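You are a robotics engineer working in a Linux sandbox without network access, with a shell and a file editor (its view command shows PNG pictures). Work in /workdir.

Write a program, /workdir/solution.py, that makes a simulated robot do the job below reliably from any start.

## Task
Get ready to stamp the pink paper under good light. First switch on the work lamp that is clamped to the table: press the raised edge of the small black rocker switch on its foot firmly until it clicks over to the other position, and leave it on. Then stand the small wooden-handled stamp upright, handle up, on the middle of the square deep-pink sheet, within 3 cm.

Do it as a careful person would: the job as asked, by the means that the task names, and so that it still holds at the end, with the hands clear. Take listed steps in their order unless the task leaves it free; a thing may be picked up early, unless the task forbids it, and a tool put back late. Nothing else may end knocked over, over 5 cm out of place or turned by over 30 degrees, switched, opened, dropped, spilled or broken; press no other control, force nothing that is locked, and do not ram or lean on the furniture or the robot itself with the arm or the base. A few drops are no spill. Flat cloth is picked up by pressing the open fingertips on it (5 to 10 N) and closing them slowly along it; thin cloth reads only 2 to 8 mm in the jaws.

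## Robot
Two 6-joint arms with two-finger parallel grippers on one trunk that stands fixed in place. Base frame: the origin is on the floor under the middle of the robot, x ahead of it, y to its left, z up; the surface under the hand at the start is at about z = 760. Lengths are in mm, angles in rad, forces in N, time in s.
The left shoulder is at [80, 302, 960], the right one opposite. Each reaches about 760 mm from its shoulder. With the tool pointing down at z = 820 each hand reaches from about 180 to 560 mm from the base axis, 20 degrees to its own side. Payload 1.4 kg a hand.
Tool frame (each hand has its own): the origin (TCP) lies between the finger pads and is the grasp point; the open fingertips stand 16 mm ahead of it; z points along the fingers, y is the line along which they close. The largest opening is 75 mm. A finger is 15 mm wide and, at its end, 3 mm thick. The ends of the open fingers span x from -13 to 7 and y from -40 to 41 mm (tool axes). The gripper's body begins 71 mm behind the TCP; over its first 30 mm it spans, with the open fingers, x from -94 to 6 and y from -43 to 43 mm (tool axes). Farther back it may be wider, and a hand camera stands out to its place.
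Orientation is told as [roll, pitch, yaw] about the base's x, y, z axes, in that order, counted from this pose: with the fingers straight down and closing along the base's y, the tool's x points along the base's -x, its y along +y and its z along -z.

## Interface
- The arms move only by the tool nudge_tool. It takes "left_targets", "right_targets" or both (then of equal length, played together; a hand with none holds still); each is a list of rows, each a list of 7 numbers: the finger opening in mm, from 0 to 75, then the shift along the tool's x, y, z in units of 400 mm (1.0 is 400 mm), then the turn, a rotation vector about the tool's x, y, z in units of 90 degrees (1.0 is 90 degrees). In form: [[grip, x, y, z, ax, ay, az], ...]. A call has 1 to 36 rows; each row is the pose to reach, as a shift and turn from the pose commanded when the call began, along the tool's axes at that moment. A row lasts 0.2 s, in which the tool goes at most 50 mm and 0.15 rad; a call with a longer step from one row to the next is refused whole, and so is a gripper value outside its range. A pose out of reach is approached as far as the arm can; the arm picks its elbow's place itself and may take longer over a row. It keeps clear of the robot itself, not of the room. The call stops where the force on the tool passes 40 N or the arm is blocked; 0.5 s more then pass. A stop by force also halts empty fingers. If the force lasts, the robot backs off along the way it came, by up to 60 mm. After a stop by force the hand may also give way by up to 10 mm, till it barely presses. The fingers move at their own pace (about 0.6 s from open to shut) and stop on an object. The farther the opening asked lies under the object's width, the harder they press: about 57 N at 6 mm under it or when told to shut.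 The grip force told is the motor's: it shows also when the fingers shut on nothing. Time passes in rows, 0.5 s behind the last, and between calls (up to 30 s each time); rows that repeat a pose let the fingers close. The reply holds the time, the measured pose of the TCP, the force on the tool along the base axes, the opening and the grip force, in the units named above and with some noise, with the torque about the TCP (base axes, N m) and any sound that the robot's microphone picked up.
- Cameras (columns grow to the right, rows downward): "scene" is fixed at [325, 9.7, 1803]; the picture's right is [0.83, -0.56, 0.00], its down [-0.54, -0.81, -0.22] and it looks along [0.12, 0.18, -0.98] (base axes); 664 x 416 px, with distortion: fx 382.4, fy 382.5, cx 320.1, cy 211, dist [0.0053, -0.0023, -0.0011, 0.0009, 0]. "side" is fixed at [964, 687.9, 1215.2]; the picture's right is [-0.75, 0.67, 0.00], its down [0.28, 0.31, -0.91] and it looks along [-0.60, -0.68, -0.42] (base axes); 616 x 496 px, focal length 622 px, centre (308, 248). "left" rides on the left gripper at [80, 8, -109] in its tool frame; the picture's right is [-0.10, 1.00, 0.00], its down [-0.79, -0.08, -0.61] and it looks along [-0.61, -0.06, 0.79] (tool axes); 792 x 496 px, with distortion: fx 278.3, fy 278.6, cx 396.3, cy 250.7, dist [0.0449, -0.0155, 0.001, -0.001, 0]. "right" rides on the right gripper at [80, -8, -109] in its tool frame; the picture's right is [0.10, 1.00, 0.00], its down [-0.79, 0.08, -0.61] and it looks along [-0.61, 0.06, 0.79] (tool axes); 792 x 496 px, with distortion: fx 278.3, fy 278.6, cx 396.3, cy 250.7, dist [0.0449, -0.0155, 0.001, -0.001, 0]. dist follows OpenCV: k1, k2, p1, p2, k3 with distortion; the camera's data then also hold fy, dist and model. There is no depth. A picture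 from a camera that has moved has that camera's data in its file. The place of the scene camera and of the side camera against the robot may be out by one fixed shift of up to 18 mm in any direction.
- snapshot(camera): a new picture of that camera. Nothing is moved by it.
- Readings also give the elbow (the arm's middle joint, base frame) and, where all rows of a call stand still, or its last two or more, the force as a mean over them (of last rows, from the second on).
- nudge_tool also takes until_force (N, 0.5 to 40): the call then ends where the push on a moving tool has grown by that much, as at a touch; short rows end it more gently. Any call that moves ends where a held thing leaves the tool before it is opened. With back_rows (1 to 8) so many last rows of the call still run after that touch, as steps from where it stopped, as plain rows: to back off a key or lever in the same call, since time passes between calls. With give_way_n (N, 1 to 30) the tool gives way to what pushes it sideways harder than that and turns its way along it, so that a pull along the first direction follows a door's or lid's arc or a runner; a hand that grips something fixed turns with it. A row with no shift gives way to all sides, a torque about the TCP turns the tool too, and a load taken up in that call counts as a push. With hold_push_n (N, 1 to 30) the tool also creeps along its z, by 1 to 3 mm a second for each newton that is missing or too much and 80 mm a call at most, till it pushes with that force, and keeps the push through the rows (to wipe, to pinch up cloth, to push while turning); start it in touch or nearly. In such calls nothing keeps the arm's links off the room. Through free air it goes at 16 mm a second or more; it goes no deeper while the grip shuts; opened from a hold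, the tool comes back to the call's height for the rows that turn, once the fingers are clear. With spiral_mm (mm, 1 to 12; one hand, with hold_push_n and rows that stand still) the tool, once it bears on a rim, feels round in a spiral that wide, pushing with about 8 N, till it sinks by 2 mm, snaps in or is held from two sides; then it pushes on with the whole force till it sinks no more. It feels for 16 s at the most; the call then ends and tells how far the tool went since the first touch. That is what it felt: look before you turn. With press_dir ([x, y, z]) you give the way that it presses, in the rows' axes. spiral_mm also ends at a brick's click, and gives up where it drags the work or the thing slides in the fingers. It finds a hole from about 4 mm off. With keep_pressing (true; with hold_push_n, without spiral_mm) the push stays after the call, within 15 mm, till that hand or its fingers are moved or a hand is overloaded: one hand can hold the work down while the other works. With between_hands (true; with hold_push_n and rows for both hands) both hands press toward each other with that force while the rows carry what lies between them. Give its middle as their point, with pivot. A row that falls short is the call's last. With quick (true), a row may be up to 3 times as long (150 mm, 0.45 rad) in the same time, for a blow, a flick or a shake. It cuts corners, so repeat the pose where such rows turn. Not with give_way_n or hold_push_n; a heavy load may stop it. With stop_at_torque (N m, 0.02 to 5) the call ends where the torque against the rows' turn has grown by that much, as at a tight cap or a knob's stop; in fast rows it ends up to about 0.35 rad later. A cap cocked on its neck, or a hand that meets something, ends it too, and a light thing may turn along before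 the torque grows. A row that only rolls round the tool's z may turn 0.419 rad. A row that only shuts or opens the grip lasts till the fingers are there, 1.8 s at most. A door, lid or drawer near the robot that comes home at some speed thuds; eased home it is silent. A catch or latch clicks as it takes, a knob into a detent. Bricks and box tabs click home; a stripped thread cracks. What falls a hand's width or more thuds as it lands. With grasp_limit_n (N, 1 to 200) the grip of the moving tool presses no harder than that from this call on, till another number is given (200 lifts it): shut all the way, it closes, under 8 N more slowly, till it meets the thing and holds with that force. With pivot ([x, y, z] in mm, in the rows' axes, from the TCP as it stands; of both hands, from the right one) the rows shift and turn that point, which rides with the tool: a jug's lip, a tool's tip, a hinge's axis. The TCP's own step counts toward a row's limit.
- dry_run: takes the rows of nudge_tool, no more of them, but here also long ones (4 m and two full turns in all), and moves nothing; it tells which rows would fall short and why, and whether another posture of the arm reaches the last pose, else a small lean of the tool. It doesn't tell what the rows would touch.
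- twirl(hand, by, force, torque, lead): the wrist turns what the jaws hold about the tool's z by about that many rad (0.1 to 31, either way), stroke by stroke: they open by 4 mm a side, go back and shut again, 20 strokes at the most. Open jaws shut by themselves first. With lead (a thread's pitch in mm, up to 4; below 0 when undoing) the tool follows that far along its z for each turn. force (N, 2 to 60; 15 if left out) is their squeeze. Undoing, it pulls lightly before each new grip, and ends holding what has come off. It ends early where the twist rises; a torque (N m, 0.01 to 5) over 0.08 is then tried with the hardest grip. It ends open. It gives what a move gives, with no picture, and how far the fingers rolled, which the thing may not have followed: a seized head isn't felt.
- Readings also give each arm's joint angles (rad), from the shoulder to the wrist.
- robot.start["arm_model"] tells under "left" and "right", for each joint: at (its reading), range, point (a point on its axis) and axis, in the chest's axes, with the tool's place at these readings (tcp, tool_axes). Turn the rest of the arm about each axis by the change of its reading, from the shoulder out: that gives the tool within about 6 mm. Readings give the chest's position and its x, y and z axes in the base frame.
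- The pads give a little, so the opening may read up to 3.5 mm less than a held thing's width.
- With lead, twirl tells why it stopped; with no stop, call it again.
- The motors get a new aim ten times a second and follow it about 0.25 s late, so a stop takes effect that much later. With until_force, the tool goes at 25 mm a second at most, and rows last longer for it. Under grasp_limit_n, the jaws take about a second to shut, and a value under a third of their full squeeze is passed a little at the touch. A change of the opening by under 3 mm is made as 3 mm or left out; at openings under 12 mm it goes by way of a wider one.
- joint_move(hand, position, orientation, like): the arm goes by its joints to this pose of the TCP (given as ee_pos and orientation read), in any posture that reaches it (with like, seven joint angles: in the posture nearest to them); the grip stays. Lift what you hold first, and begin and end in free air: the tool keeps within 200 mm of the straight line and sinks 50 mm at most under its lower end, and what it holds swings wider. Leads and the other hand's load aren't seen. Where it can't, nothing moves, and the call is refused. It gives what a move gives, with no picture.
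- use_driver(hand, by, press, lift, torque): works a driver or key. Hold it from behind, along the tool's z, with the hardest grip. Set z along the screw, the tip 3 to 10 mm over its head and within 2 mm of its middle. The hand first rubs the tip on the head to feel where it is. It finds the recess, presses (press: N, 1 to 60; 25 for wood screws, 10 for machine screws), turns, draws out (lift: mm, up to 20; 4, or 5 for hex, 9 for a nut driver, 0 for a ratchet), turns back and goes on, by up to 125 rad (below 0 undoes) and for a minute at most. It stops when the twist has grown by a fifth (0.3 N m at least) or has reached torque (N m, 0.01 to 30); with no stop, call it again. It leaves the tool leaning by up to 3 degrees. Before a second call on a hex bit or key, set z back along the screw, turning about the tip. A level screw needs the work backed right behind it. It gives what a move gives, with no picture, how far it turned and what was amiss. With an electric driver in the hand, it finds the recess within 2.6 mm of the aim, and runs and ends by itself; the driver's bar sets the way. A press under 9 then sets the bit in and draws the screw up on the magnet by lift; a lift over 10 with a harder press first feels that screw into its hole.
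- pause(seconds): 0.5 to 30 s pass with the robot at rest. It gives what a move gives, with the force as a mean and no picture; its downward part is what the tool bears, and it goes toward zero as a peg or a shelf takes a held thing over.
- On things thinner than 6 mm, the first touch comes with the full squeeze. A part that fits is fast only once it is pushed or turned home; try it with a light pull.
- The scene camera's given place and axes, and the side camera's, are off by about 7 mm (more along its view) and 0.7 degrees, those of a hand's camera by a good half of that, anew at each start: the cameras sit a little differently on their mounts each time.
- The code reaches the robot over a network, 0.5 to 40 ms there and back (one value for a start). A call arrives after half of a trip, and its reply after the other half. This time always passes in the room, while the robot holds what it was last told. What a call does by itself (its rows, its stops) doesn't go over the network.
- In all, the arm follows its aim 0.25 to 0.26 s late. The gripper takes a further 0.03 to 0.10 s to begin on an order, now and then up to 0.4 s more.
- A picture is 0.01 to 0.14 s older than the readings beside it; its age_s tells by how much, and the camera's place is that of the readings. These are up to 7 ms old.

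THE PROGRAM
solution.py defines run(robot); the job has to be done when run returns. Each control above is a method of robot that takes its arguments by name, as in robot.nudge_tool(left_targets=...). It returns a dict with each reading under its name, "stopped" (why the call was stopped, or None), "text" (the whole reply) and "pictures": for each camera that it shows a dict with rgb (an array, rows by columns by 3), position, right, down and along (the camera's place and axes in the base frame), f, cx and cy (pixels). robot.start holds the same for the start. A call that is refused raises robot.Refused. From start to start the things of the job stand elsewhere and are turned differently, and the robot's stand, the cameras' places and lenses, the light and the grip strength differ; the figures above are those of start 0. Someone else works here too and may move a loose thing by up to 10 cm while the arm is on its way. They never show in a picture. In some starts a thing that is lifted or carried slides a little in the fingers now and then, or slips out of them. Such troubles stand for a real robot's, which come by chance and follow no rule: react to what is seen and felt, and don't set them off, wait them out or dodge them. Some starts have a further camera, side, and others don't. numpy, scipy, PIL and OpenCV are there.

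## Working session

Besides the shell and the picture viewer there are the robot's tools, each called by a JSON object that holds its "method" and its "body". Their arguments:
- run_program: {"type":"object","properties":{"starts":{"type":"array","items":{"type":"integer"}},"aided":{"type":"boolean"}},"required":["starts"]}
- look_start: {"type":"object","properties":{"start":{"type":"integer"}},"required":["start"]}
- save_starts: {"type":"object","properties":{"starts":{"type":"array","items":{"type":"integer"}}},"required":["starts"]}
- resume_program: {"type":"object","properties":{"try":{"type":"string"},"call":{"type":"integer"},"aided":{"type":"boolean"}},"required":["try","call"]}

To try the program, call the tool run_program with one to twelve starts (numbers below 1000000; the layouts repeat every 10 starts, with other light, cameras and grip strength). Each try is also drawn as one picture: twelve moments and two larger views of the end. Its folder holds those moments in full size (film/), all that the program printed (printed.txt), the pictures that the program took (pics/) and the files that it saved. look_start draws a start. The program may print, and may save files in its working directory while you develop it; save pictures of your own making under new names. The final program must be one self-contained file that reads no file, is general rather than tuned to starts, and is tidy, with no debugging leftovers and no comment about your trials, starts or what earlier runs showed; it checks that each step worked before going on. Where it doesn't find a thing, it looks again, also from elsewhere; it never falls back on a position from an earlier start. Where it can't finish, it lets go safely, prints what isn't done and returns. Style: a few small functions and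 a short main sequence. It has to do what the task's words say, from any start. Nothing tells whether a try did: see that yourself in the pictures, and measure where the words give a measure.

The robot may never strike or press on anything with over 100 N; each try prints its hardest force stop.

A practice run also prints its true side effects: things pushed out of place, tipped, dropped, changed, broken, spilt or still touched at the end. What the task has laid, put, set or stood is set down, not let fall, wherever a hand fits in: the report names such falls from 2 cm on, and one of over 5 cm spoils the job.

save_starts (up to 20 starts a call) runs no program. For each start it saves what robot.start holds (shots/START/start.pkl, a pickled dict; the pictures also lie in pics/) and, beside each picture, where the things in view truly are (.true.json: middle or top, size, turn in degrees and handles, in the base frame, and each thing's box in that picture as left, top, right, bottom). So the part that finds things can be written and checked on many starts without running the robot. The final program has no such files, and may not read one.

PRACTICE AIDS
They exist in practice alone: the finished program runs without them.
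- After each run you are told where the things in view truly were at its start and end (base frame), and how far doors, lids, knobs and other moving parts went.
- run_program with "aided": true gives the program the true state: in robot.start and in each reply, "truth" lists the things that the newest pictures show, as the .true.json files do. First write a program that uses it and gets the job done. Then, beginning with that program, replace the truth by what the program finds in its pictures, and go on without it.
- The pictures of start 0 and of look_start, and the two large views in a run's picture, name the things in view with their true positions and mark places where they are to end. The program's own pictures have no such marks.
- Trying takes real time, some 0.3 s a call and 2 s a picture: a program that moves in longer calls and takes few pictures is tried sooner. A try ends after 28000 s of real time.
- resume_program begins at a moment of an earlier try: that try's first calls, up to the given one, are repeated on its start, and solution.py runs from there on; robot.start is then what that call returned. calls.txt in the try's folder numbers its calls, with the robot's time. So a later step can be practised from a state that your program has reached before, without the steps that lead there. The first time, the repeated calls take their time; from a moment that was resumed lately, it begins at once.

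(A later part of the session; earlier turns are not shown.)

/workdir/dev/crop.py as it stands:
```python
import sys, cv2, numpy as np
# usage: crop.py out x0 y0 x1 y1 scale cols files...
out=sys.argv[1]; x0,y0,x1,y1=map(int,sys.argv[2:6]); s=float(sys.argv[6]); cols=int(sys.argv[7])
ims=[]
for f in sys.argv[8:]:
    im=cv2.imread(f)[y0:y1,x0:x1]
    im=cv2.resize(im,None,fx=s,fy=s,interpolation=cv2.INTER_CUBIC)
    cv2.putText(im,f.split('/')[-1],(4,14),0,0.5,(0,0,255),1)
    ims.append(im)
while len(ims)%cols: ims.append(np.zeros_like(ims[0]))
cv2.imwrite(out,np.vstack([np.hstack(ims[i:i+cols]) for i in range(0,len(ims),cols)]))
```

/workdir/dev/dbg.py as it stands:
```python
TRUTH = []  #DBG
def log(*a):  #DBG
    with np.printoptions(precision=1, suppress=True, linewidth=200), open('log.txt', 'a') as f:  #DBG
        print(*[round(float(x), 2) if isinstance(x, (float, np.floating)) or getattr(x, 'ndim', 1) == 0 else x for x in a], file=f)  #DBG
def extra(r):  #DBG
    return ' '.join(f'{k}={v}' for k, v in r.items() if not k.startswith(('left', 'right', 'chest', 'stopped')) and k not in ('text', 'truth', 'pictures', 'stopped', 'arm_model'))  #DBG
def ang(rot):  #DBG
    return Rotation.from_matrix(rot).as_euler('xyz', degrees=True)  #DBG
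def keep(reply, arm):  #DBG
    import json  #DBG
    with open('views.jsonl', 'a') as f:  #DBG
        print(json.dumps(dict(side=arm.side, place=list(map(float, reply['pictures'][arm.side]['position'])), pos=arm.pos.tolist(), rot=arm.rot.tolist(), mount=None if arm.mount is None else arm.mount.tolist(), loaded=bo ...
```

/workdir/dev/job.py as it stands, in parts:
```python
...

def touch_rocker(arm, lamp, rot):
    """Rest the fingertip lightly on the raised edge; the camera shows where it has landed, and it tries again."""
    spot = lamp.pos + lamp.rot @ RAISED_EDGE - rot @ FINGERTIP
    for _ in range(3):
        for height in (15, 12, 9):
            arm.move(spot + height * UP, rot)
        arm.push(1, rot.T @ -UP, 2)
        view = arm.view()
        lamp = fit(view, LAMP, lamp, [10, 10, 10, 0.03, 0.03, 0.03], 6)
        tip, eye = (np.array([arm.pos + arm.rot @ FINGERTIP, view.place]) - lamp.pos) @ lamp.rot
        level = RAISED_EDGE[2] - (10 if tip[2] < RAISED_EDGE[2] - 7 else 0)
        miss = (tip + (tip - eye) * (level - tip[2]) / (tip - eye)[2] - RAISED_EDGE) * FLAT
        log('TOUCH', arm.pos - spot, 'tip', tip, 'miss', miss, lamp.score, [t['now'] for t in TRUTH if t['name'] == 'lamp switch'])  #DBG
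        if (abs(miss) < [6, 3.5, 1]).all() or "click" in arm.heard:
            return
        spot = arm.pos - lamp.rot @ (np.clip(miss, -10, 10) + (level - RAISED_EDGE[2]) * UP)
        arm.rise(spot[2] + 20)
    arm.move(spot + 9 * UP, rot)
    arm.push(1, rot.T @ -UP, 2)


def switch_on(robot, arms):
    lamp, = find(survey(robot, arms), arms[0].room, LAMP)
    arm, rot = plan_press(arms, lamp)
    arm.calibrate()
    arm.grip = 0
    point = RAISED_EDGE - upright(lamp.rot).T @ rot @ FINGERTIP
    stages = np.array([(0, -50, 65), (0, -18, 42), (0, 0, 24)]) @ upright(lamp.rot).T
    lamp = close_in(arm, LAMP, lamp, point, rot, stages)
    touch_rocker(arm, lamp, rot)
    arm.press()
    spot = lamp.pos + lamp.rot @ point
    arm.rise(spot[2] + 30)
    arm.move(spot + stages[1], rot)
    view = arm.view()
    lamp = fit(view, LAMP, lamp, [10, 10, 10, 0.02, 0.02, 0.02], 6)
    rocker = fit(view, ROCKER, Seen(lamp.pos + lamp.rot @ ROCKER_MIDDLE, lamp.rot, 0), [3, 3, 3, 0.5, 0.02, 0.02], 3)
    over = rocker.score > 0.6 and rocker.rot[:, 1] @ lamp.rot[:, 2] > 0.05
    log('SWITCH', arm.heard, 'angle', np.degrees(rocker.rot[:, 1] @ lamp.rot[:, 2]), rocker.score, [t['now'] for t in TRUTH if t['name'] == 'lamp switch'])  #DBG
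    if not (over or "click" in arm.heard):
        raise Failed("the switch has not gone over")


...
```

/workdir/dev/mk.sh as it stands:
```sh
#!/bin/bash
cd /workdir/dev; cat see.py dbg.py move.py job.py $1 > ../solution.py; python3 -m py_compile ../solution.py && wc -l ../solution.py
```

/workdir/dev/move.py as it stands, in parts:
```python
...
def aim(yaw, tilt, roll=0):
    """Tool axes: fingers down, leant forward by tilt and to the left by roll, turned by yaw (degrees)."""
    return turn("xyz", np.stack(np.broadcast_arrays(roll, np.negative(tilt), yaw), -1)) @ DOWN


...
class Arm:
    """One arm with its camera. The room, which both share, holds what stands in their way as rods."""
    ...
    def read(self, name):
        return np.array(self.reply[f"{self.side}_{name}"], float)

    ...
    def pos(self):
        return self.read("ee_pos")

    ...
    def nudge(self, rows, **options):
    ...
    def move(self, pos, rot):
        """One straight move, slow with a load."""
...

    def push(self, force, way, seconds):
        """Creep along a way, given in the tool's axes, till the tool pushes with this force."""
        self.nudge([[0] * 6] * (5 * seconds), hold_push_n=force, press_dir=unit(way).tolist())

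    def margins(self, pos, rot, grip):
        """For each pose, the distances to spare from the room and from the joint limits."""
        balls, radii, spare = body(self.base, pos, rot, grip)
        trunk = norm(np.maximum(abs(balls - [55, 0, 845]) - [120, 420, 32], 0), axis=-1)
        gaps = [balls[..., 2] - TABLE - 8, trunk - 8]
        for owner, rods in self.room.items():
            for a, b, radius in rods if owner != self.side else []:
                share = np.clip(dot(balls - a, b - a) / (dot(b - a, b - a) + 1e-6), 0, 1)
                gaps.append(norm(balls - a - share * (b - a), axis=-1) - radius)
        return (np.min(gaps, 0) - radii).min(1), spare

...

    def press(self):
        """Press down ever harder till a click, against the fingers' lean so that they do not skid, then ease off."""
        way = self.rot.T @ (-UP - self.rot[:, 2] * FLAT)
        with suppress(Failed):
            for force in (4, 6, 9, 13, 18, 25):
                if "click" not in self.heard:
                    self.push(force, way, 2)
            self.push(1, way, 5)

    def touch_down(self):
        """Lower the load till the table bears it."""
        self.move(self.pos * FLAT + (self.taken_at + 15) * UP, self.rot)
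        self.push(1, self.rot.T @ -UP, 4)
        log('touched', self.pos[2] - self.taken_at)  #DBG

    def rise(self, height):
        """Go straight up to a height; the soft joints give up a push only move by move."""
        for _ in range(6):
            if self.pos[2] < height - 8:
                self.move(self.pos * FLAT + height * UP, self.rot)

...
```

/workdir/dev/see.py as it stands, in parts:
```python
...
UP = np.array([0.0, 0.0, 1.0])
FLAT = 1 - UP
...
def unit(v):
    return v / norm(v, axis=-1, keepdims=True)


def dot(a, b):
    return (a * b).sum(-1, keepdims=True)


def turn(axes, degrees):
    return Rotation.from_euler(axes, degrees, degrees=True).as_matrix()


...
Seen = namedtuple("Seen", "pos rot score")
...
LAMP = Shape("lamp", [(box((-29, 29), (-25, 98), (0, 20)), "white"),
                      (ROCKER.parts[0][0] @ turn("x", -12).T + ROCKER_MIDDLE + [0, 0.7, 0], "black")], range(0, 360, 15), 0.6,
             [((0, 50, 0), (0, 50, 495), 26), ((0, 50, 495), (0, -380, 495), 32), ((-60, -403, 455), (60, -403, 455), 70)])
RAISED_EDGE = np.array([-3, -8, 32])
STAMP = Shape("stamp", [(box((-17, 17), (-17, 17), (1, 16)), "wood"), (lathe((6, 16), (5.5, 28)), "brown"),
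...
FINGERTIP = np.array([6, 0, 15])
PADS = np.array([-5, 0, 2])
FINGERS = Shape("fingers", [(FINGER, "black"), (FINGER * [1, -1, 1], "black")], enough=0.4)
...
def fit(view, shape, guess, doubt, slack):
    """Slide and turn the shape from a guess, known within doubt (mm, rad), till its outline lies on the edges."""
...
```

```bash
cd /workdir/runs; ls 009_start4/film 009_start4/pics/*.png | xargs -n1 basename | tr '\n' ' '; sed -n '/plan carry/,/see sheet/p' 009_start4/log.txt | cut -c1-150 | grep -v "^  to"; cd 009_start4/pics; python3 /workdir/dev/crop.py /tmp/a.png 270 130 530 340 1.8 3 $(ls *right.png | tail -6)
```

```text
000_left.png 000_right.png 000_scene.png 000_side.png 004_scene.png 006_right.png 009_right.png 011_right.png 013_right.png 019_right.png 029_right.png 039_right.png 055_right.png 058_scene.png 062_right.png 064_right.png 066_right.png 068_right.png 073_right.png 077_right.png 084_right.png 090_right.png film: 00_0s.png 01_6s.png 02_18s.png 03_24s.png 04_36s.png 05_49s.png 06_60s.png 07_68s.png 08_80s.png 09_90s.png 10_102s.png 11_110s.png plan carry right 1 0 48.2 54.0 56.43 15.75
 travel right legs 2 here/there 86.96 24.49
   r  [ 293.  -311.5  891.9] [ -1. -54.  58.] F [1.3 1.  1.3] w 75.0  t=72.9 stops so far=1
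   r  [ 295.1 -209.3  869. ] [  1. -55.  56.] F [ 2.8 -1.3 -0.1] w 75.0  t=74.6 stops so far=1
see stamp [ 327.9 -181.3  749.1] [  1.4   4.2 -24.9] 0.9
   miss [  6.4 -19.  -10.9]
   r  [ 313.3 -211.   829. ] [  7. -54.  51.] F [-1.7  1.2  0.9] w 75.0  t=76.2 stops so far=1
see stamp [ 332.3 -182.3  752.2] [ -1.5   5.1 -23.9] 0.91
   miss [7.4 1.2 5. ]
   r  [ 323.3 -199.6  817.8] [  8. -54.  49.] F [-2.7 -1.5  1.7] w 75.0  t=77.6 stops so far=1
see stamp [ 332.2 -181.9  752.6] [ -2.9   5.3 -31. ] 0.88
   miss [4.2 1.1 1.6]
   r  [ 333.  -191.3  810.1] [  7. -55.  51.] F [-2.7 -1.   2. ] w 75.0  t=78.9 stops so far=1
see stamp [ 332.2 -183.7  753. ] [ 4.   3.4 58.2] 0.86
   miss [-1.7 -0.5 -1. ]
   r  [ 336.2 -187.1  803.1] [  7. -55.  50.] F [-1.5 -0.4  2. ] w 75.0  t=80.3 stops so far=1
   r  [ 336.1 -186.3  802.5] [  8. -54.  50.] F [-0.5 -1.7 -0.7] w 22.1  t=81.8 stops so far=1
   r  [ 336.1 -186.2  802.5] [  8. -54.  50.] F [-0.3 -2.6  0. ] w 22.1  t=83.0 stops so far=1
   r  [ 333.7 -186.9  828.4] [  8. -54.  49.] F [-1.4  0.9 -3.2] w 22.1  t=84.6 stops so far=1
   r  [ 635.9 -138.9  844.7] [  7. -55.  10.] F [-3.2 -0.6  0.7] w 22.1  t=89.7 stops so far=1
see sheet [ 717.8 -138.4  744.6] [ 3.2 -1.8 94.7] 0.95
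```

View /tmp/a.png

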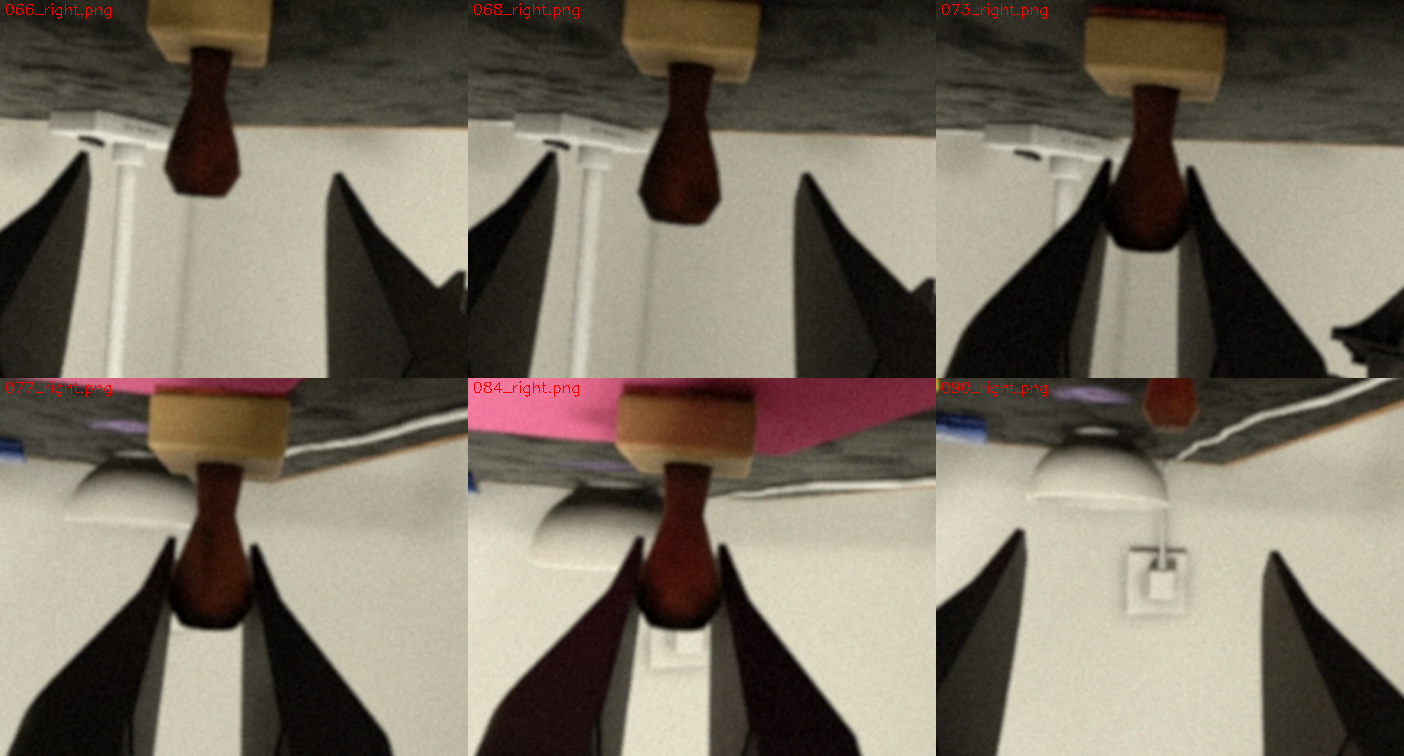

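```bash
cd /workdir/dev; python3 - <<'EOF'
s=open('see.py').read()
s=s.replace("RAISED_EDGE = np.array([-3, -8, 32])","RAISED_EDGE = np.array([-4.5, -8.5, 32])").replace("PADS = np.array([-5, 0, 2])","PADS = np.array([-3, 0, -1])")
open('see.py','w').write(s)
s=open('move.py').read()
a=s.index("    def push(self"); b=s.index("    def margins(")
s=s[:a]+'''    def push(self, force, seconds, slant):
        """Creep down till the tool pushes with this force, slanting inward as a leaning hand would skid outward."""
        out = unit((self.pos - self.base) * FLAT)
        way = self.rot.T @ unit(-UP - slant * dot(self.rot[:, 2], out) * out)
        self.nudge([[0] * 6] * (5 * seconds), hold_push_n=force, press_dir=way.tolist())

'''+s[b:]
a=s.index("    def press(self"); b=s.index("    def rise(")
s=s[:a]+'''    def press(self):
        """Press down ever harder till a click is heard, then ease off."""
        with suppress(Failed):
            for force in (4, 6, 8, 11, 14, 18, 24):
                if "click" not in self.heard:
                    self.push(force, 2, 1)
            self.push(1, 5, 1)

    def touch_down(self):
        """Lower the load till the table bears it."""
        self.move(self.pos * FLAT + (self.taken_at + 15) * UP, self.rot)
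        self.push(1, 4, 0.4)
        log('touched', self.pos[2] - self.taken_at)  #DBG
        self.move(self.pos + 6 * UP, self.rot)

'''+s[b:]
open('move.py','w').write(s)
s=open('job.py').read()
a=s.index("def touch_rocker("); b=s.index("def switch_on(")
s=s[:a]+'''def touch_rocker(arm, lamp, spot, rot):
    """Rest the fingertip lightly on the raised edge, and again if the camera shows that it has landed elsewhere."""
    for tries_left in (2, 1, 0):
        for height in (15, 12, 9):
            arm.move(spot + height * UP, rot)
        arm.push(1, 2, 0.6)
        view = arm.view()
        lamp = fit(view, LAMP, lamp, [10, 10, 10, 0.03, 0.03, 0.03], 6)
        tip, eye = (np.array([arm.pos + arm.rot @ FINGERTIP, view.place]) - lamp.pos) @ lamp.rot
        level = RAISED_EDGE[2] - (10 if tip[2] < RAISED_EDGE[2] - 7 else 0)
        miss = (tip + (tip - eye) * (level - tip[2]) / (tip - eye)[2] - RAISED_EDGE) * FLAT
        log('TOUCH', arm.pos - spot, 'tip', tip, 'miss', miss, lamp.score, [t['now'] for t in TRUTH if t['name'] == 'lamp switch'])  #DBG
        if (abs(miss) < [6, 3, 1]).all() or "click" in arm.heard or not tries_left:
            return
        spot = spot - lamp.rot @ np.clip(miss, -8, 8)
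        arm.rise(spot[2] + 25)


'''+s[b:]
s=s.replace('''    touch_rocker(arm, lamp, rot)
    arm.press()
    spot = lamp.pos + lamp.rot @ point
''','''    spot = lamp.pos + lamp.rot @ point
    touch_rocker(arm, lamp, spot, rot)
    arm.press()
''')
open('job.py','w').write(s)
EOF
cat > e2.py <<'EOF'

def run(robot):
    room = {}
    arm = Arm(robot, 'right', room); arm.grip = 0; arm.mount = np.array([6.7, 5.1, -8.])
    arm.reply = robot.pause(seconds=0.5)
    lamp = Seen(np.array([589.2, 9.1, 751.2]), turn('xyz', [0.7, -0.4, -1]), 1)
    rot = aim(-5, 30, 20)
    spot = lamp.pos + lamp.rot @ RAISED_EDGE - rot @ FINGERTIP
    touch_rocker(arm, lamp, spot, rot)
    with suppress(Failed):
        for force in (4, 6, 8, 11, 14, 18, 24):
            arm.push(force, 2, 1)
            robot.snapshot(camera='side')
        arm.push(1, 5, 1)
    arm.rise(spot[2] + 30)
EOF
./mk.sh e2.py
```

```text
673 ../solution.py
```

{"method": "resume_program", "body": {"try": "009_start4", "call": 13, "aided": true}}

```text
start 4: the program ran to its end; ended at 53 s after 26 calls; force stops 0; side effects: none; picture: runs/010_start4/film.png
truly, at the start (base frame, mm): lamp switch middle [585.0, 10.0, 785.0], turned to -12.0 degrees (shut -12.0, open 12.0); star stamp middle [333.0, -191.0, 791.0], turned 153.0 degrees; pink sheet middle [720.0, -140.0, 760.0], its own corners [[640.0, -73.0, 760.0], [653.0, -220.0, 760.0], [800.0, -207.0, 760.0], [787.0, -60.0, 760.0]], 100% lying open; lamp arm middle [585.0, -128.0, 1253.0], turned to 0.0 degrees (shut 0.0, open 60.0); left table drawer middle [420.0, -260.0, 660.0], slid to -0.0 (shut 0.0, open 320.0); pink woven strip middle [575.0, -335.0, 760.0], its own corners [[554.0, -256.0, 760.0], [571.0, -417.0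, 760.0], [596.0, -414.0, 760.0], [579.0, -253.0, 760.0]], 100% lying open; lamp head middle [584.0, -393.0, 1208.0], turned to 0.0 degrees (shut 0.0, open 45.0); orange woven strip middle [605.0, -332.0, 761.0], its own corners [[584.0, -250.0, 761.0], [601.0, -416.0, 761.0], [626.0, -413.0, 761.0], [609.0, -248.0, 761.0]], 100% lying open
truly, at the end (base frame, mm): lamp switch middle [585.0, 9.0, 785.0], turned to 12.0 degrees (shut -12.0, open 12.0); star stamp middle [333.0, -191.0, 791.0], turned 153.0 degrees; pink sheet middle [720.0, -140.0, 760.0], its own corners [[640.0, -73.0, 760.0], [653.0, -220.0, 760.0], [800.0, -207.0, 760.0], [787.0, -60.0, 760.0]], 100% lying open; orange woven strip middle [605.0, -332.0, 761.0], its own corners [[584.0, -250.0, 761.0], [601.0, -416.0, 761.0], [626.0, -413.0, 761.0], [609.0, -248.0, 761.0]], 100% lying open; pink woven strip middle [575.0, -335.0, 760.0], its own corners [[554.0, -256.0, 760.0], [571.0, -417.0, 760.0], [596.0, -414.0, 760.0], [579.0, -253.0, 760.0]], 100% lying open; woven paper mat middle [620.0, -330.0, 761.0], its own corners [[528.0, -264.0, 760.0], [543.0, -414.0, 760.0], [712.0, -396.0, 760.0], [697.0, -247.0, 760.0]], 100% lying open; purple woven strip middle [635.0, -329.0, 761.0], its own corners [[614.0, -249.0, 760.0], [631.0, -410.0, 760.0], [656.0, -408.0, 760.0], [639.0, -247.0, 760.0]], 100% lying open; left table drawer middle [420.0, -260.0, 660.0], slid to -0.0 (shut 0.0, open 320.0); white woven strip middle [665.0, -325.0, 761.0], its own corners [[644.0, -244.0, 761.0], [661.0, -409.0, 761.0], [686.0, -407.0, 760.0], [668.0, -242.0, 760.0]], 100% lying open; work lamp cord middle [917.0, 18.0, 777.0]; lamp arm middle [585.0, -128.0, 1253.0], turned to 0.0 degrees (shut 0.0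, open 60.0); yellow sheet middle [850.0, -340.0, 760.0], its own corners [[783.0, -230.0, 760.0], [769.0, -440.0, 760.0], [916.0, -450.0, 760.0], [931.0, -241.0, 760.0]], 100% lying open
truly, parts that move: lamp switch turns from -12 (shut) to 12 (open) degrees: -12 at the start, -12 to 12 on the way, 12 at the end; lamp arm turns from 0 (shut) to 60 (open) degrees: 0 at the start, 0 to 0 on the way, 0 at the end; left table drawer slides from 0 (shut) to 320 (open) mm: -0 at the start, -0 to -0 on the way, -0 at the end; lamp head turns from 0 (shut) to 45 (open) degrees: 0 at the start, 0 to 0 on the way, 0 at the end; middle table drawer slides from 0 (shut) to 320 (open) mm: 0 at the start, 0 to 0 on the way, 0 at the end
```

```bash
cd /workdir/runs; cut -c1-160 $(ls -d 0* | tail -1)/log.txt
```

```text
  to [582.   -4.7 813.3]
   r  [582.5  -4.6 808.2] [ 20. -30.  -5.] F [-0.7 -0.3  1. ] w 0.0  t=21.7
  to [582.   -4.7 810.3]
   r  [581.5  -4.8 807.9] [ 20. -30.  -5.] F [-1.6 -0.7  0.7] w 0.0  t=22.9
  to [582.   -4.7 807.3]
   r  [581.6  -5.3 807.2] [ 20. -30.  -5.] F [1.7 0.  0.1] w 0.0  t=24.0
   r 1 [581.9  -4.5 800.6] [ 21. -31.  -6.] F [3.8 2.5 2.1] w 0.0  t=26.5
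TOUCH [-0.1  0.2  2.3] tip [-8.6 -5.8 35.7] miss [3.7 5.  0. ] 0.52 [-11.6]
  to [581.9  -4.5 823.2]
   r  [573.6  -8.7 800.7] [ 20. -29.  -5.] F [ 0.5 -0.4 -1.8] w 0.0  t=27.8
  to [573.6  -8.7 823.2]
   r  [572.9  -9.1 823.3] [ 20. -29.  -5.] F [ 0.5  0.5 -2.4] w 0.0  t=28.9
  to [578.2  -9.6 813.2]
   r  [580.8  -6.4 827.1] [ 21. -31.  -5.] F [1.2 0.9 0.9] w 0.0  t=30.0
  to [578.2  -9.6 810.2]
   r  [579.4  -7.8 818.3] [ 21. -31.  -5.] F [0.4 1.1 1.4] w 0.0  t=31.2
  to [578.2  -9.6 807.2]
   r  [577.6 -10.2 804.8] [ 19. -30.  -5.] F [-1.2  0.3  1.3] w 0.0  t=32.3
   r 1 [576.2 -11.3 799.7] [ 20. -30.  -5.] F [2.  0.9 4.2] w 0.0  t=34.8
TOUCH [-2.  -1.7  1.5] tip [-14.  -11.8  34. ] miss [-5.5 -2.1  0. ] 0.52 [-10.9]
   r 4 [573.7 -13.5 793.1] [ 21. -31.  -5.] F [1.3 1.7 5.8] w 0.0  t=37.4 heard=click
   r 6 [573.2 -13.7 791.8] [ 22. -33.  -6.] F [ 0.3 -0.4  7.9] w 0.0  t=40.0
   r 8 [572.9 -13.9 790.8] [ 23. -34.  -7.] F [-1.3 -0.4 10.6] w 0.0  t=42.5
   r 11 [572.3 -14.5 788.8] [ 26. -37.  -8.] F [-3.1 -1.7 12.2] w 0.0  t=45.1
   r 14 [571.7 -14.9 786.6] [ 29. -40. -10.] F [-2.5 -1.2 14.3] w 0.0  t=47.6
   r 18 [572.1 -13.7 786.4] [ 37. -46. -16.] F [-0.3  0.2  0.8] w 0.0 stopped in row 10 (right hand): the arm was blocked (hand on something outside); the comma
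  to [572.1 -13.7 828.3]
   r  [566.7 -16.9 812.2] [ 35. -45. -14.] F [-1.  -0.6 -2.2] w 0.0  t=52.0 stops so far=1
  to [566.7 -16.9 828.3]
   r  [566.7 -16.9 828.7] [ 35. -45. -14.] F [-1.  -0.6 -2.7] w 0.0  t=53.1 stops so far=1
```

```bash
cd /workdir/dev; ./mk.sh
```

```text
658 ../solution.py
```

{"method": "run_program", "body": {"starts": [2,5,6,7,8], "aided": true}}

```text
start 2: the program ran to its end; ended at 86 s after 55 calls; force stops 0; side effects: none; picture: runs/011_start2/film.png
truly, at the start (base frame, mm): lamp switch middle [485.0, 211.0, 785.0], turned to -12.0 degrees (shut -12.0, open 12.0); star stamp middle [297.0, 53.0, 791.0], turned 100.0 degrees; pink sheet middle [620.0, 60.0, 760.0], its own corners [[540.0, 127.0, 760.0], [553.0, -20.0, 760.0], [700.0, -7.0, 760.0], [687.0, 140.0, 760.0]], 100% lying open; green paper offcut middle [435.0, -275.0, 761.0], its own corners [[415.0, -246.0, 761.0], [445.0, -309.0, 762.0], [455.0, -304.0, 762.0], [426.0, -241.0, 761.0]], 100% lying open; pink paper offcut middle [485.0, -265.0, 761.0], its own corners [[491.0, -237.0, 761.0], [463.0, -284.0, 761.0], [480.0, -294.0, 761.0], [507.0, -246.0, 761.0]], 100% lying open; purple paper offcut middle [545.0, -288.0, 761.0], its own corners [[521.0, -289.0, 761.0], [563.0, -304.0, 762.0], [569.0, -287.0, 762.0], [527.0, -272.0, 761.0]], 100% lying open; pink woven strip middle [475.0, -135.0, 760.0], its own corners [[454.0, -55.0, 760.0], [471.0, -217.0, 760.0], [496.0, -214.0, 760.0], [479.0, -53.0, 760.0]], 100% lying open; orange woven strip middle [505.0, -132.0, 761.0], its own corners [[484.0, -50.0, 761.0], [501.0, -215.0, 761.0], [526.0, -213.0, 761.0], [509.0, -48.0, 761.0]], 100% lying open; woven paper mat middle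 [520.0, -130.0, 761.0], its own corners [[428.0, -64.0, 760.0], [443.0, -213.0, 760.0], [612.0, -196.0, 760.0], [597.0, -46.0, 760.0]], 100% lying open; purple woven strip middle [535.0, -128.0, 761.0], its own corners [[514.0, -49.0, 760.0], [531.0, -210.0, 760.0], [556.0, -208.0, 760.0], [539.0, -47.0, 760.0]], 100% lying open; white woven strip middle [565.0, -125.0, 761.0], its own corners [[544.0, -44.0, 761.0], [561.0, -209.0, 761.0], [586.0, -206.0, 760.0], [568.0, -41.0, 760.0]], 100% lying open; artificial rose posy middle [656.0, -360.0, 781.0], turned -90.0 degrees; folded white sheet middle [514.0, -562.0, 762.0], its own corners [[567.0, -449.0, 760.0], [607.0, -652.0, 760.0], [606.0, -654.0, 761.0], [563.0, -448.0, 761.0]], 52% lying open; lamp head middle [484.0, -193.0, 1208.0], turned to 0.0 degrees (shut 0.0, open 45.0); lamp arm middle [485.0, 72.0, 1253.0], turned to 0.0 degrees (shut 0.0, open 60.0); eraser middle [725.0, -480.0, 766.0], turned -110.0 degrees
truly, at the end (base frame, mm): lamp switch middle [485.0, 209.0, 785.0], turned to 12.0 degrees (shut -12.0, open 12.0); star stamp middle [615.0, 74.0, 791.0], turned 145.0 degrees; pink sheet middle [620.0, 56.0, 760.0], its own corners [[542.0, 126.0, 760.0], [551.0, -22.0, 760.0], [699.0, -14.0, 760.0], [690.0, 134.0, 760.0]], 100% lying open; green paper offcut middle [435.0, -275.0, 761.0], its own corners [[415.0, -246.0, 761.0], [445.0, -309.0, 762.0], [455.0, -304.0, 762.0], [426.0, -241.0, 761.0]], 100% lying open; pink paper offcut middle [485.0, -265.0, 761.0], its own corners [[491.0, -237.0, 761.0], [463.0, -284.0, 761.0], [480.0, -294.0, 761.0], [507.0, -246.0, 761.0]], 100% lying open; folded white sheet middle [514.0, -562.0, 762.0], its own corners [[567.0, -449.0, 760.0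], [607.0, -652.0, 760.0], [606.0, -654.0, 761.0], [563.0, -448.0, 761.0]], 52% lying open; purple paper offcut middle [545.0, -288.0, 761.0], its own corners [[521.0, -289.0, 761.0], [563.0, -304.0, 762.0], [569.0, -287.0, 762.0], [527.0, -272.0, 761.0]], 100% lying open; pink woven strip middle [475.0, -135.0, 760.0], its own corners [[454.0, -55.0, 760.0], [471.0, -217.0, 760.0], [496.0, -214.0, 760.0], [479.0, -53.0, 760.0]], 100% lying open; artificial rose posy middle [656.0, -360.0, 781.0], turned -90.0 degrees; orange woven strip middle [505.0, -132.0, 761.0], its own corners [[484.0, -50.0, 761.0], [501.0, -215.0, 761.0], [526.0, -213.0, 761.0], [509.0, -48.0, 761.0]], 100% lying open; woven paper mat middle [520.0, -130.0, 761.0], its own corners [[428.0, -64.0, 760.0], [443.0, -213.0, 760.0], [612.0, -196.0, 760.0], [597.0, -46.0, 760.0]], 100% lying open; purple woven strip middle [535.0, -128.0, 761.0], its own corners [[514.0, -49.0, 760.0], [531.0, -210.0, 760.0], [556.0, -208.0, 760.0], [539.0, -47.0, 760.0]], 100% lying open; lamp head middle [484.0, -193.0, 1208.0], turned to 0.0 degrees (shut 0.0, open 45.0); white woven strip middle [565.0, -125.0, 761.0], its own corners [[544.0, -44.0, 761.0], [561.0, -209.0, 761.0], [586.0, -206.0, 760.0], [568.0, -41.0, 760.0]], 100% lying open
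truly, parts that move: lamp switch turns from -12 (shut) to 12 (open) degrees: -12 at the start, -12 to 12 on the way, 12 at the end; lamp head turns from 0 (shut) to 45 (open) degrees: 0 at the start, 0 to 0 on the way, 0 at the end; lamp arm turns from 0 (shut) to 60 (open) degrees: 0 at the start, 0 to 0 on the way, 0 at the end; blue ink pad lid turns from 0 (shut) to 125 (open) degrees: -0 at the start, -0 to -0 on the way, -0 at the end

start 5: the program ran to its end; ended at 93 s after 58 calls; force stops 0; side effects: none; picture: runs/011_start5/film.png
truly, at the start (base frame, mm): lamp switch middle [485.0, 210.0, 785.0], turned to -12.0 degrees (shut -12.0, open 12.0); star stamp middle [319.0, 107.0, 791.0], turned -70.0 degrees; pink sheet middle [620.0, 60.0, 760.0], its own corners [[540.0, 127.0, 760.0], [553.0, -20.0, 760.0], [700.0, -7.0, 760.0], [687.0, 140.0, 760.0]], 100% lying open; lamp head middle [484.0, -193.0, 1208.0], turned to 0.0 degrees (shut 0.0, open 45.0); pink woven strip middle [475.0, -135.0, 760.0], its own corners [[454.0, -56.0, 760.0], [471.0, -217.0, 760.0], [496.0, -214.0, 760.0], [479.0, -53.0, 760.0]], 100% lying open; lamp arm middle [485.0, 72.0, 1253.0], turned to 0.0 degrees (shut 0.0, open 60.0); orange woven strip middle [505.0, -132.0, 761.0], its own corners [[484.0, -50.0, 761.0], [501.0, -216.0, 761.0], [526.0, -213.0, 761.0], [509.0, -48.0, 761.0]], 100% lying open; woven paper mat middle [520.0, -130.0, 761.0], its own corners [[428.0, -64.0, 760.0], [443.0, -214.0, 760.0], [612.0, -196.0, 760.0], [597.0, -47.0, 760.0]], 100% lying open; purple woven strip middle [535.0, -129.0, 761.0], its own corners [[514.0, -49.0, 760.0], [531.0, -210.0, 760.0], [556.0, -208.0, 760.0], [539.0, -47.0, 760.0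]], 100% lying open; green paper offcut middle [435.0, -275.0, 761.0], its own corners [[415.0, -246.0, 761.0], [445.0, -309.0, 762.0], [455.0, -304.0, 762.0], [426.0, -241.0, 761.0]], 100% lying open; pink paper offcut middle [485.0, -265.0, 761.0], its own corners [[491.0, -237.0, 761.0], [463.0, -284.0, 761.0], [480.0, -294.0, 761.0], [507.0, -246.0, 761.0]], 100% lying open; white woven strip middle [565.0, -125.0, 761.0], its own corners [[544.0, -44.0, 761.0], [561.0, -209.0, 761.0], [586.0, -207.0, 760.0], [568.0, -42.0, 760.0]], 100% lying open; purple paper offcut middle [545.0, -288.0, 761.0], its own corners [[521.0, -289.0, 761.0], [563.0, -304.0, 762.0], [569.0, -288.0, 762.0], [527.0, -272.0, 761.0]], 100% lying open
truly, at the end (base frame, mm): lamp switch middle [485.0, 209.0, 785.0], turned to 12.0 degrees (shut -12.0, open 12.0); star stamp middle [613.0, 67.0, 791.0], turned -60.0 degrees; pink sheet middle [628.0, 65.0, 760.0], its own corners [[538.0, 117.0, 760.0], [575.0, -26.0, 760.0], [718.0, 12.0, 760.0], [681.0, 155.0, 760.0]], 100% lying open; green paper offcut middle [435.0, -275.0, 761.0], its own corners [[415.0, -246.0, 761.0], [445.0, -309.0, 762.0], [455.0, -304.0, 762.0], [426.0, -241.0, 761.0]], 100% lying open; pink paper offcut middle [485.0, -265.0, 761.0], its own corners [[491.0, -237.0, 761.0], [463.0, -284.0, 761.0], [480.0, -294.0, 761.0], [507.0, -246.0, 761.0]], 100% lying open; folded white sheet middle [514.0, -562.0, 762.0], its own corners [[567.0, -449.0, 760.0], [607.0, -653.0, 760.0], [606.0, -654.0, 761.0], [563.0, -448.0, 761.0]], 52% lying open; purple paper offcut middle [545.0, -288.0, 761.0], its own corners [[521.0, -289.0, 761.0], [563.0, -304.0, 762.0], [569.0, -288.0, 762.0], [527.0, -272.0, 761.0]],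 100% lying open; pink woven strip middle [475.0, -135.0, 760.0], its own corners [[454.0, -56.0, 760.0], [471.0, -217.0, 760.0], [496.0, -214.0, 760.0], [479.0, -53.0, 760.0]], 100% lying open; artificial rose posy middle [656.0, -360.0, 781.0], turned -90.0 degrees; orange woven strip middle [505.0, -132.0, 761.0], its own corners [[484.0, -50.0, 761.0], [501.0, -216.0, 761.0], [526.0, -213.0, 761.0], [509.0, -48.0, 761.0]], 100% lying open; woven paper mat middle [520.0, -130.0, 761.0], its own corners [[428.0, -64.0, 760.0], [443.0, -214.0, 760.0], [612.0, -196.0, 760.0], [597.0, -47.0, 760.0]], 100% lying open; purple woven strip middle [535.0, -129.0, 761.0], its own corners [[514.0, -49.0, 760.0], [531.0, -210.0, 760.0], [556.0, -208.0, 760.0], [539.0, -47.0, 760.0]], 100% lying open; lamp head middle [484.0, -193.0, 1208.0], turned to 0.0 degrees (shut 0.0, open 45.0); white woven strip middle [565.0, -125.0, 761.0], its own corners [[544.0, -44.0, 761.0], [561.0, -209.0, 761.0], [586.0, -207.0, 760.0], [568.0, -42.0, 760.0]], 100% lying open
truly, parts that move: lamp switch turns from -12 (shut) to 12 (open) degrees: -12 at the start, -12 to 12 on the way, 12 at the end; lamp head turns from 0 (shut) to 45 (open) degrees: 0 at the start, 0 to 0 on the way, 0 at the end; lamp arm turns from 0 (shut) to 60 (open) degrees: 0 at the start, 0 to 0 on the way, 0 at the end; blue ink pad lid turns from 0 (shut) to 125 (open) degrees: -0 at the start, -0 to -0 on the way, -0 at the end
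stand_stamp: the stamp is not where it was seen

start 6: the program ran to its end; ended at 82 s after 52 calls; force stops 0; side effects: none; picture: runs/011_start6/film.png
truly, at the start (base frame, mm): lamp switch middle [585.0, 10.0, 785.0], turned to -12.0 degrees (shut -12.0, open 12.0); star stamp middle [316.0, -154.0, 791.0], turned 113.0 degrees; pink sheet middle [720.0, -140.0, 760.0], its own corners [[640.0, -73.0, 760.0], [653.0, -220.0, 760.0], [800.0, -207.0, 760.0], [787.0, -60.0, 760.0]], 100% lying open; lamp arm middle [585.0, -128.0, 1253.0], turned to 0.0 degrees (shut 0.0, open 60.0); left table drawer middle [420.0, -260.0, 660.0], slid to -0.0 (shut 0.0, open 320.0); pink woven strip middle [575.0, -335.0, 760.0], its own corners [[554.0, -256.0, 760.0], [571.0, -417.0, 760.0], [596.0, -414.0, 760.0], [579.0, -253.0, 760.0]], 100% lying open; lamp head middle [584.0, -393.0, 1208.0], turned to 0.0 degrees (shut 0.0, open 45.0); orange woven strip middle [605.0, -332.0, 761.0], its own corners [[584.0, -250.0, 761.0], [601.0, -416.0, 761.0], [626.0, -413.0, 761.0], [609.0, -248.0, 761.0]], 100% lying open
truly, at the end (base frame, mm): lamp switch middle [585.0, 9.0, 785.0], turned to 12.0 degrees (shut -12.0, open 12.0); star stamp middle [711.0, -147.0, 791.0], turned 60.0 degrees; pink sheet middle [720.0, -139.0, 760.0], its own corners [[642.0, -69.0, 760.0], [649.0, -217.0, 760.0], [797.0, -210.0, 760.0], [790.0, -62.0, 760.0]], 100% lying open; green paper offcut middle [535.0, -475.0, 761.0], its own corners [[515.0, -446.0, 761.0], [544.0, -509.0, 762.0], [555.0, -504.0, 762.0], [526.0, -441.0, 761.0]], 100% lying open; left table drawer middle [420.0, -260.0, 660.0], slid to -0.0 (shut 0.0, open 320.0); pink woven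 strip middle [575.0, -335.0, 760.0], its own corners [[554.0, -256.0, 760.0], [571.0, -417.0, 760.0], [596.0, -414.0, 760.0], [579.0, -253.0, 760.0]], 100% lying open; pink paper offcut middle [585.0, -465.0, 761.0], its own corners [[591.0, -437.0, 761.0], [563.0, -484.0, 761.0], [580.0, -494.0, 761.0], [607.0, -446.0, 761.0]], 100% lying open; orange woven strip middle [605.0, -332.0, 761.0], its own corners [[584.0, -250.0, 761.0], [601.0, -416.0, 761.0], [626.0, -413.0, 761.0], [609.0, -248.0, 761.0]], 100% lying open; woven paper mat middle [620.0, -330.0, 761.0], its own corners [[528.0, -264.0, 760.0], [543.0, -414.0, 760.0], [712.0, -396.0, 760.0], [697.0, -247.0, 760.0]], 100% lying open; purple woven strip middle [635.0, -329.0, 761.0], its own corners [[614.0, -249.0, 760.0], [631.0, -410.0, 760.0], [656.0, -408.0, 760.0], [639.0, -247.0, 760.0]], 100% lying open; purple paper offcut middle [645.0, -488.0, 761.0], its own corners [[621.0, -489.0, 761.0], [663.0, -504.0, 762.0], [669.0, -488.0, 762.0], [627.0, -472.0, 761.0]], 100% lying open; white woven strip middle [665.0, -325.0, 761.0], its own corners [[644.0, -244.0, 761.0], [661.0, -409.0, 761.0], [686.0, -407.0, 760.0], [668.0, -242.0, 760.0]], 100% lying open; lamp head middle [584.0, -393.0, 1208.0], turned to 0.0 degrees (shut 0.0, open 45.0); middle table drawer middle [420.0, -750.0, 660.0], slid to 0.0 (shut 0.0, open 320.0)
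truly, parts that move: lamp switch turns from -12 (shut) to 12 (open) degrees: -12 at the start, -12 to 12 on the way, 12 at the end; lamp arm turns from 0 (shut) to 60 (open) degrees: 0 at the start, 0 to 0 on the way, 0 at the end; left table drawer slides from 0 (shut) to 320 (open) mm: -0 at the start, -0 to -0 on the way, -0 at the end; lamp head turns from 0 (shut) to 45 (open) degrees: 0 at the start, 0 to 0 on the way, 0 at the end; middle table drawer slides from 0 (shut) to 320 (open) mm: 0 at the start, 0 to 0 on the way, 0 at the end; blue ink pad lid turns from 0 (shut) to 125 (open) degrees: -0 at the start, -0 to -0 on the way, -0 at the end

start 7: the program ran to its end; ended at 95 s after 59 calls; force stops 0; side effects: none; picture: runs/011_start7/film.png
truly, at the start (base frame, mm): lamp switch middle [535.0, 160.0, 785.0], turned to -12.0 degrees (shut -12.0, open 12.0); star stamp middle [367.0, -22.0, 791.0], turned -166.0 degrees; pink sheet middle [670.0, 10.0, 760.0], its own corners [[590.0, 77.0, 760.0], [603.0, -70.0, 760.0], [750.0, -57.0, 760.0], [737.0, 90.0, 760.0]], 100% lying open; lamp arm middle [535.0, 22.0, 1253.0], turned to 0.0 degrees (shut 0.0, open 60.0); left table drawer middle [370.0, -110.0, 660.0], slid to -0.0 (shut 0.0, open 320.0); lamp head middle [534.0, -243.0, 1208.0], turned to 0.0 degrees (shut 0.0, open 45.0); pink woven strip middle [525.0, -185.0, 760.0], its own corners [[504.0, -106.0, 760.0], [521.0, -267.0, 760.0], [546.0, -264.0, 760.0], [529.0, -103.0, 760.0]], 100% lying open; orange woven strip middle [555.0, -182.0, 761.0], its own corners [[534.0, -100.0, 761.0], [551.0, -266.0, 761.0], [576.0, -263.0, 761.0], [559.0, -98.0, 761.0]], 100% lying open; woven paper mat middle [570.0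, -180.0, 761.0], its own corners [[478.0, -114.0, 760.0], [493.0, -264.0, 760.0], [662.0, -246.0, 760.0], [647.0, -97.0, 760.0]], 100% lying open; purple woven strip middle [585.0, -179.0, 761.0], its own corners [[564.0, -99.0, 760.0], [581.0, -260.0, 760.0], [606.0, -258.0, 760.0], [589.0, -97.0, 760.0]], 100% lying open; green paper offcut middle [485.0, -325.0, 761.0], its own corners [[465.0, -296.0, 761.0], [495.0, -359.0, 762.0], [505.0, -354.0, 762.0], [476.0, -291.0, 761.0]], 100% lying open; white woven strip middle [615.0, -175.0, 761.0], its own corners [[594.0, -94.0, 761.0], [611.0, -259.0, 761.0], [636.0, -257.0, 760.0], [618.0, -92.0, 760.0]], 100% lying open; pink paper offcut middle [535.0, -315.0, 761.0], its own corners [[541.0, -287.0, 761.0], [513.0, -334.0, 761.0], [530.0, -344.0, 761.0], [557.0, -296.0, 761.0]], 100% lying open
truly, at the end (base frame, mm): lamp switch middle [535.0, 159.0, 785.0], turned to 12.0 degrees (shut -12.0, open 12.0); star stamp middle [667.0, 14.0, 791.0], turned -161.0 degrees; pink sheet middle [671.0, 7.0, 760.0], its own corners [[593.0, 77.0, 760.0], [602.0, -71.0, 760.0], [749.0, -62.0, 760.0], [741.0, 85.0, 760.0]], 100% lying open; green paper offcut middle [485.0, -325.0, 761.0], its own corners [[465.0, -296.0, 761.0], [495.0, -359.0, 762.0], [505.0, -354.0, 762.0], [476.0, -291.0, 761.0]], 100% lying open; pink paper offcut middle [535.0, -315.0, 761.0], its own corners [[541.0, -287.0, 761.0], [513.0, -334.0, 761.0], [530.0, -344.0, 761.0], [557.0, -296.0, 761.0]], 100% lying open; middle table drawer middle [370.0, -600.0, 660.0], slid to 0.0 (shut 0.0, open 320.0); purple paper offcut middle [595.0, -338.0, 761.0], its own corners [[571.0, -339.0, 761.0], [613.0, -354.0, 762.0], [619.0, -338.0, 762.0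], [577.0, -322.0, 761.0]], 100% lying open; pink woven strip middle [525.0, -185.0, 760.0], its own corners [[504.0, -106.0, 760.0], [521.0, -267.0, 760.0], [546.0, -264.0, 760.0], [529.0, -103.0, 760.0]], 100% lying open; folded white sheet middle [564.0, -612.0, 762.0], its own corners [[617.0, -499.0, 760.0], [657.0, -703.0, 760.0], [656.0, -704.0, 761.0], [613.0, -498.0, 761.0]], 52% lying open; orange woven strip middle [555.0, -182.0, 761.0], its own corners [[534.0, -100.0, 761.0], [551.0, -266.0, 761.0], [576.0, -263.0, 761.0], [559.0, -98.0, 761.0]], 100% lying open; woven paper mat middle [570.0, -180.0, 761.0], its own corners [[478.0, -114.0, 760.0], [493.0, -264.0, 760.0], [662.0, -246.0, 760.0], [647.0, -97.0, 760.0]], 100% lying open; left table drawer middle [370.0, -110.0, 660.0], slid to -0.0 (shut 0.0, open 320.0); purple woven strip middle [585.0, -179.0, 761.0], its own corners [[564.0, -99.0, 760.0], [581.0, -260.0, 760.0], [606.0, -258.0, 760.0], [589.0, -97.0, 760.0]], 100% lying open; lamp head middle [534.0, -243.0, 1208.0], turned to 0.0 degrees (shut 0.0, open 45.0); artificial rose posy middle [706.0, -410.0, 781.0], turned -90.0 degrees; white woven strip middle [615.0, -175.0, 761.0], its own corners [[594.0, -94.0, 761.0], [611.0, -259.0, 761.0], [636.0, -257.0, 760.0], [618.0, -92.0, 760.0]], 100% lying open
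truly, parts that move: lamp switch turns from -12 (shut) to 12 (open) degrees: -12 at the start, -12 to 12 on the way, 12 at the end; lamp arm turns from 0 (shut) to 60 (open) degrees: 0 at the start, 0 to 0 on the way, 0 at the end; left table drawer slides from 0 (shut) to 320 (open) mm: -0 at the start, -0 to -0 on the way, -0 at the end; lamp head turns from 0 (shut) to 45 (open) degrees: 0 at the start, 0 to 0 on the way, 0 at the end; middle table drawer slides from 0 (shut) to 320 (open) mm: 0 at the start, 0 to 0 on the way, 0 at the end; blue ink pad lid turns from 0 (shut) to 125 (open) degrees: -0 at the start, -0 to -0 on the way, -0 at the end
stand_stamp: the stamp is not where it was seen

start 8: the program ran to its end; ended at 92 s after 61 calls; force stops 0; side effects: none; picture: runs/011_start8/film.png
truly, at the start (base frame, mm): lamp switch middle [485.0, 261.0, 785.0], turned to -12.0 degrees (shut -12.0, open 12.0); star stamp middle [392.0, 97.0, 791.0], turned 16.0 degrees; pink sheet middle [620.0, 110.0, 760.0], its own corners [[540.0, 177.0, 760.0], [553.0, 30.0, 760.0], [700.0, 43.0, 760.0], [687.0, 190.0, 760.0]], 100% lying open; green paper offcut middle [435.0, -225.0, 761.0], its own corners [[415.0, -196.0, 761.0], [445.0, -259.0, 762.0], [455.0, -254.0, 762.0], [426.0, -191.0, 761.0]], 100% lying open; pink paper offcut middle [485.0, -215.0, 761.0], its own corners [[491.0, -187.0, 761.0], [463.0, -234.0, 761.0], [480.0, -244.0, 761.0], [507.0, -196.0, 761.0]], 100% lying open; purple paper offcut middle [545.0, -238.0, 761.0], its own corners [[521.0, -239.0, 761.0], [563.0, -254.0, 762.0], [569.0, -237.0, 762.0], [527.0, -222.0, 761.0]], 100% lying open; pink woven strip middle [475.0, -85.0, 760.0], its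 own corners [[454.0, -5.0, 760.0], [471.0, -167.0, 760.0], [496.0, -164.0, 760.0], [479.0, -3.0, 760.0]], 100% lying open; artificial rose posy middle [656.0, -310.0, 781.0], turned -90.0 degrees; folded white sheet middle [514.0, -512.0, 762.0], its own corners [[567.0, -399.0, 760.0], [607.0, -602.0, 760.0], [606.0, -604.0, 761.0], [563.0, -398.0, 761.0]], 52% lying open; orange woven strip middle [505.0, -82.0, 761.0], its own corners [[484.0, 0.0, 761.0], [501.0, -165.0, 761.0], [526.0, -163.0, 761.0], [509.0, 2.0, 761.0]], 100% lying open; woven paper mat middle [520.0, -80.0, 761.0], its own corners [[428.0, -14.0, 760.0], [443.0, -163.0, 760.0], [612.0, -146.0, 760.0], [597.0, 4.0, 760.0]], 100% lying open; purple woven strip middle [535.0, -78.0, 761.0], its own corners [[514.0, 1.0, 760.0], [531.0, -160.0, 760.0], [556.0, -158.0, 760.0], [539.0, 3.0, 760.0]], 100% lying open; white woven strip middle [565.0, -75.0, 761.0], its own corners [[544.0, 6.0, 761.0], [561.0, -159.0, 761.0], [586.0, -156.0, 760.0], [568.0, 9.0, 760.0]], 100% lying open; lamp head middle [484.0, -143.0, 1208.0], turned to 0.0 degrees (shut 0.0, open 45.0); eraser middle [725.0, -430.0, 766.0], turned -110.0 degrees; lamp arm middle [485.0, 122.0, 1253.0], turned to 0.0 degrees (shut 0.0, open 60.0)
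truly, at the end (base frame, mm): lamp switch middle [485.0, 259.0, 785.0], turned to 12.0 degrees (shut -12.0, open 12.0); star stamp middle [616.0, 108.0, 791.0], turned 23.0 degrees; pink sheet middle [622.0, 111.0, 760.0], its own corners [[540.0, 175.0, 760.0], [558.0, 28.0, 760.0], [705.0, 46.0, 760.0], [686.0, 193.0, 760.0]], 100% lying open; green paper offcut middle [435.0, -225.0, 761.0], its own corners [[415.0, -196.0, 761.0], [445.0, -259.0, 762.0], [455.0, -254.0, 762.0], [426.0, -191.0, 761.0]], 100% lying open; folded white sheet middle [514.0, -512.0, 762.0], its own corners [[567.0, -399.0, 760.0], [607.0, -602.0, 760.0], [606.0, -604.0, 761.0], [563.0, -398.0, 761.0]], 52% lying open; pink paper offcut middle [485.0, -215.0, 761.0], its own corners [[491.0, -187.0, 761.0], [463.0, -234.0, 761.0], [480.0, -244.0, 761.0], [507.0, -196.0, 761.0]], 100% lying open; purple paper offcut middle [545.0, -238.0, 761.0], its own corners [[521.0, -239.0, 761.0], [563.0, -254.0, 762.0], [569.0, -237.0, 762.0], [527.0, -222.0, 761.0]], 100% lying open; artificial rose posy middle [656.0, -310.0, 781.0], turned -90.0 degrees; pink woven strip middle [475.0, -85.0, 760.0], its own corners [[454.0, -5.0, 760.0], [471.0, -167.0, 760.0], [496.0, -164.0, 760.0], [479.0, -3.0, 760.0]], 100% lying open; orange woven strip middle [505.0, -82.0, 761.0], its own corners [[484.0, 0.0, 761.0], [501.0, -165.0, 761.0], [526.0, -163.0, 761.0], [509.0, 2.0, 761.0]], 100% lying open; red mechanical pencil middle [554.0, -687.0, 764.0], turned 114.0 degrees; woven paper mat middle [520.0, -80.0, 761.0], its own corners [[428.0, -14.0, 760.0], [443.0, -163.0, 760.0], [612.0, -146.0, 760.0], [597.0, 4.0, 760.0]], 100% lying open; purple woven strip middle [535.0, -78.0, 761.0], its own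 corners [[514.0, 1.0, 760.0], [531.0, -160.0, 760.0], [556.0, -158.0, 760.0], [539.0, 3.0, 760.0]], 100% lying open; pencil button middle [620.0, -660.0, 766.0], slid to -0.0 (shut 0.0, open 2.0); lamp head middle [484.0, -143.0, 1208.0], turned to 0.0 degrees (shut 0.0, open 45.0)
truly, parts that move: lamp switch turns from -12 (shut) to 12 (open) degrees: -12 at the start, -12 to 12 on the way, 12 at the end; lamp head turns from 0 (shut) to 45 (open) degrees: 0 at the start, 0 to 0 on the way, 0 at the end; lamp arm turns from 0 (shut) to 60 (open) degrees: 0 at the start, 0 to 0 on the way, 0 at the end; pencil button slides from 0 (shut) to 2 (open) mm: -0 at the start, -0 to -0 on the way, -0 at the end; blue ink pad lid turns from 0 (shut) to 125 (open) degrees: -0 at the start, -0 to -0 on the way, -0 at the end
stand_stamp: the stamp is not where it was seen
```

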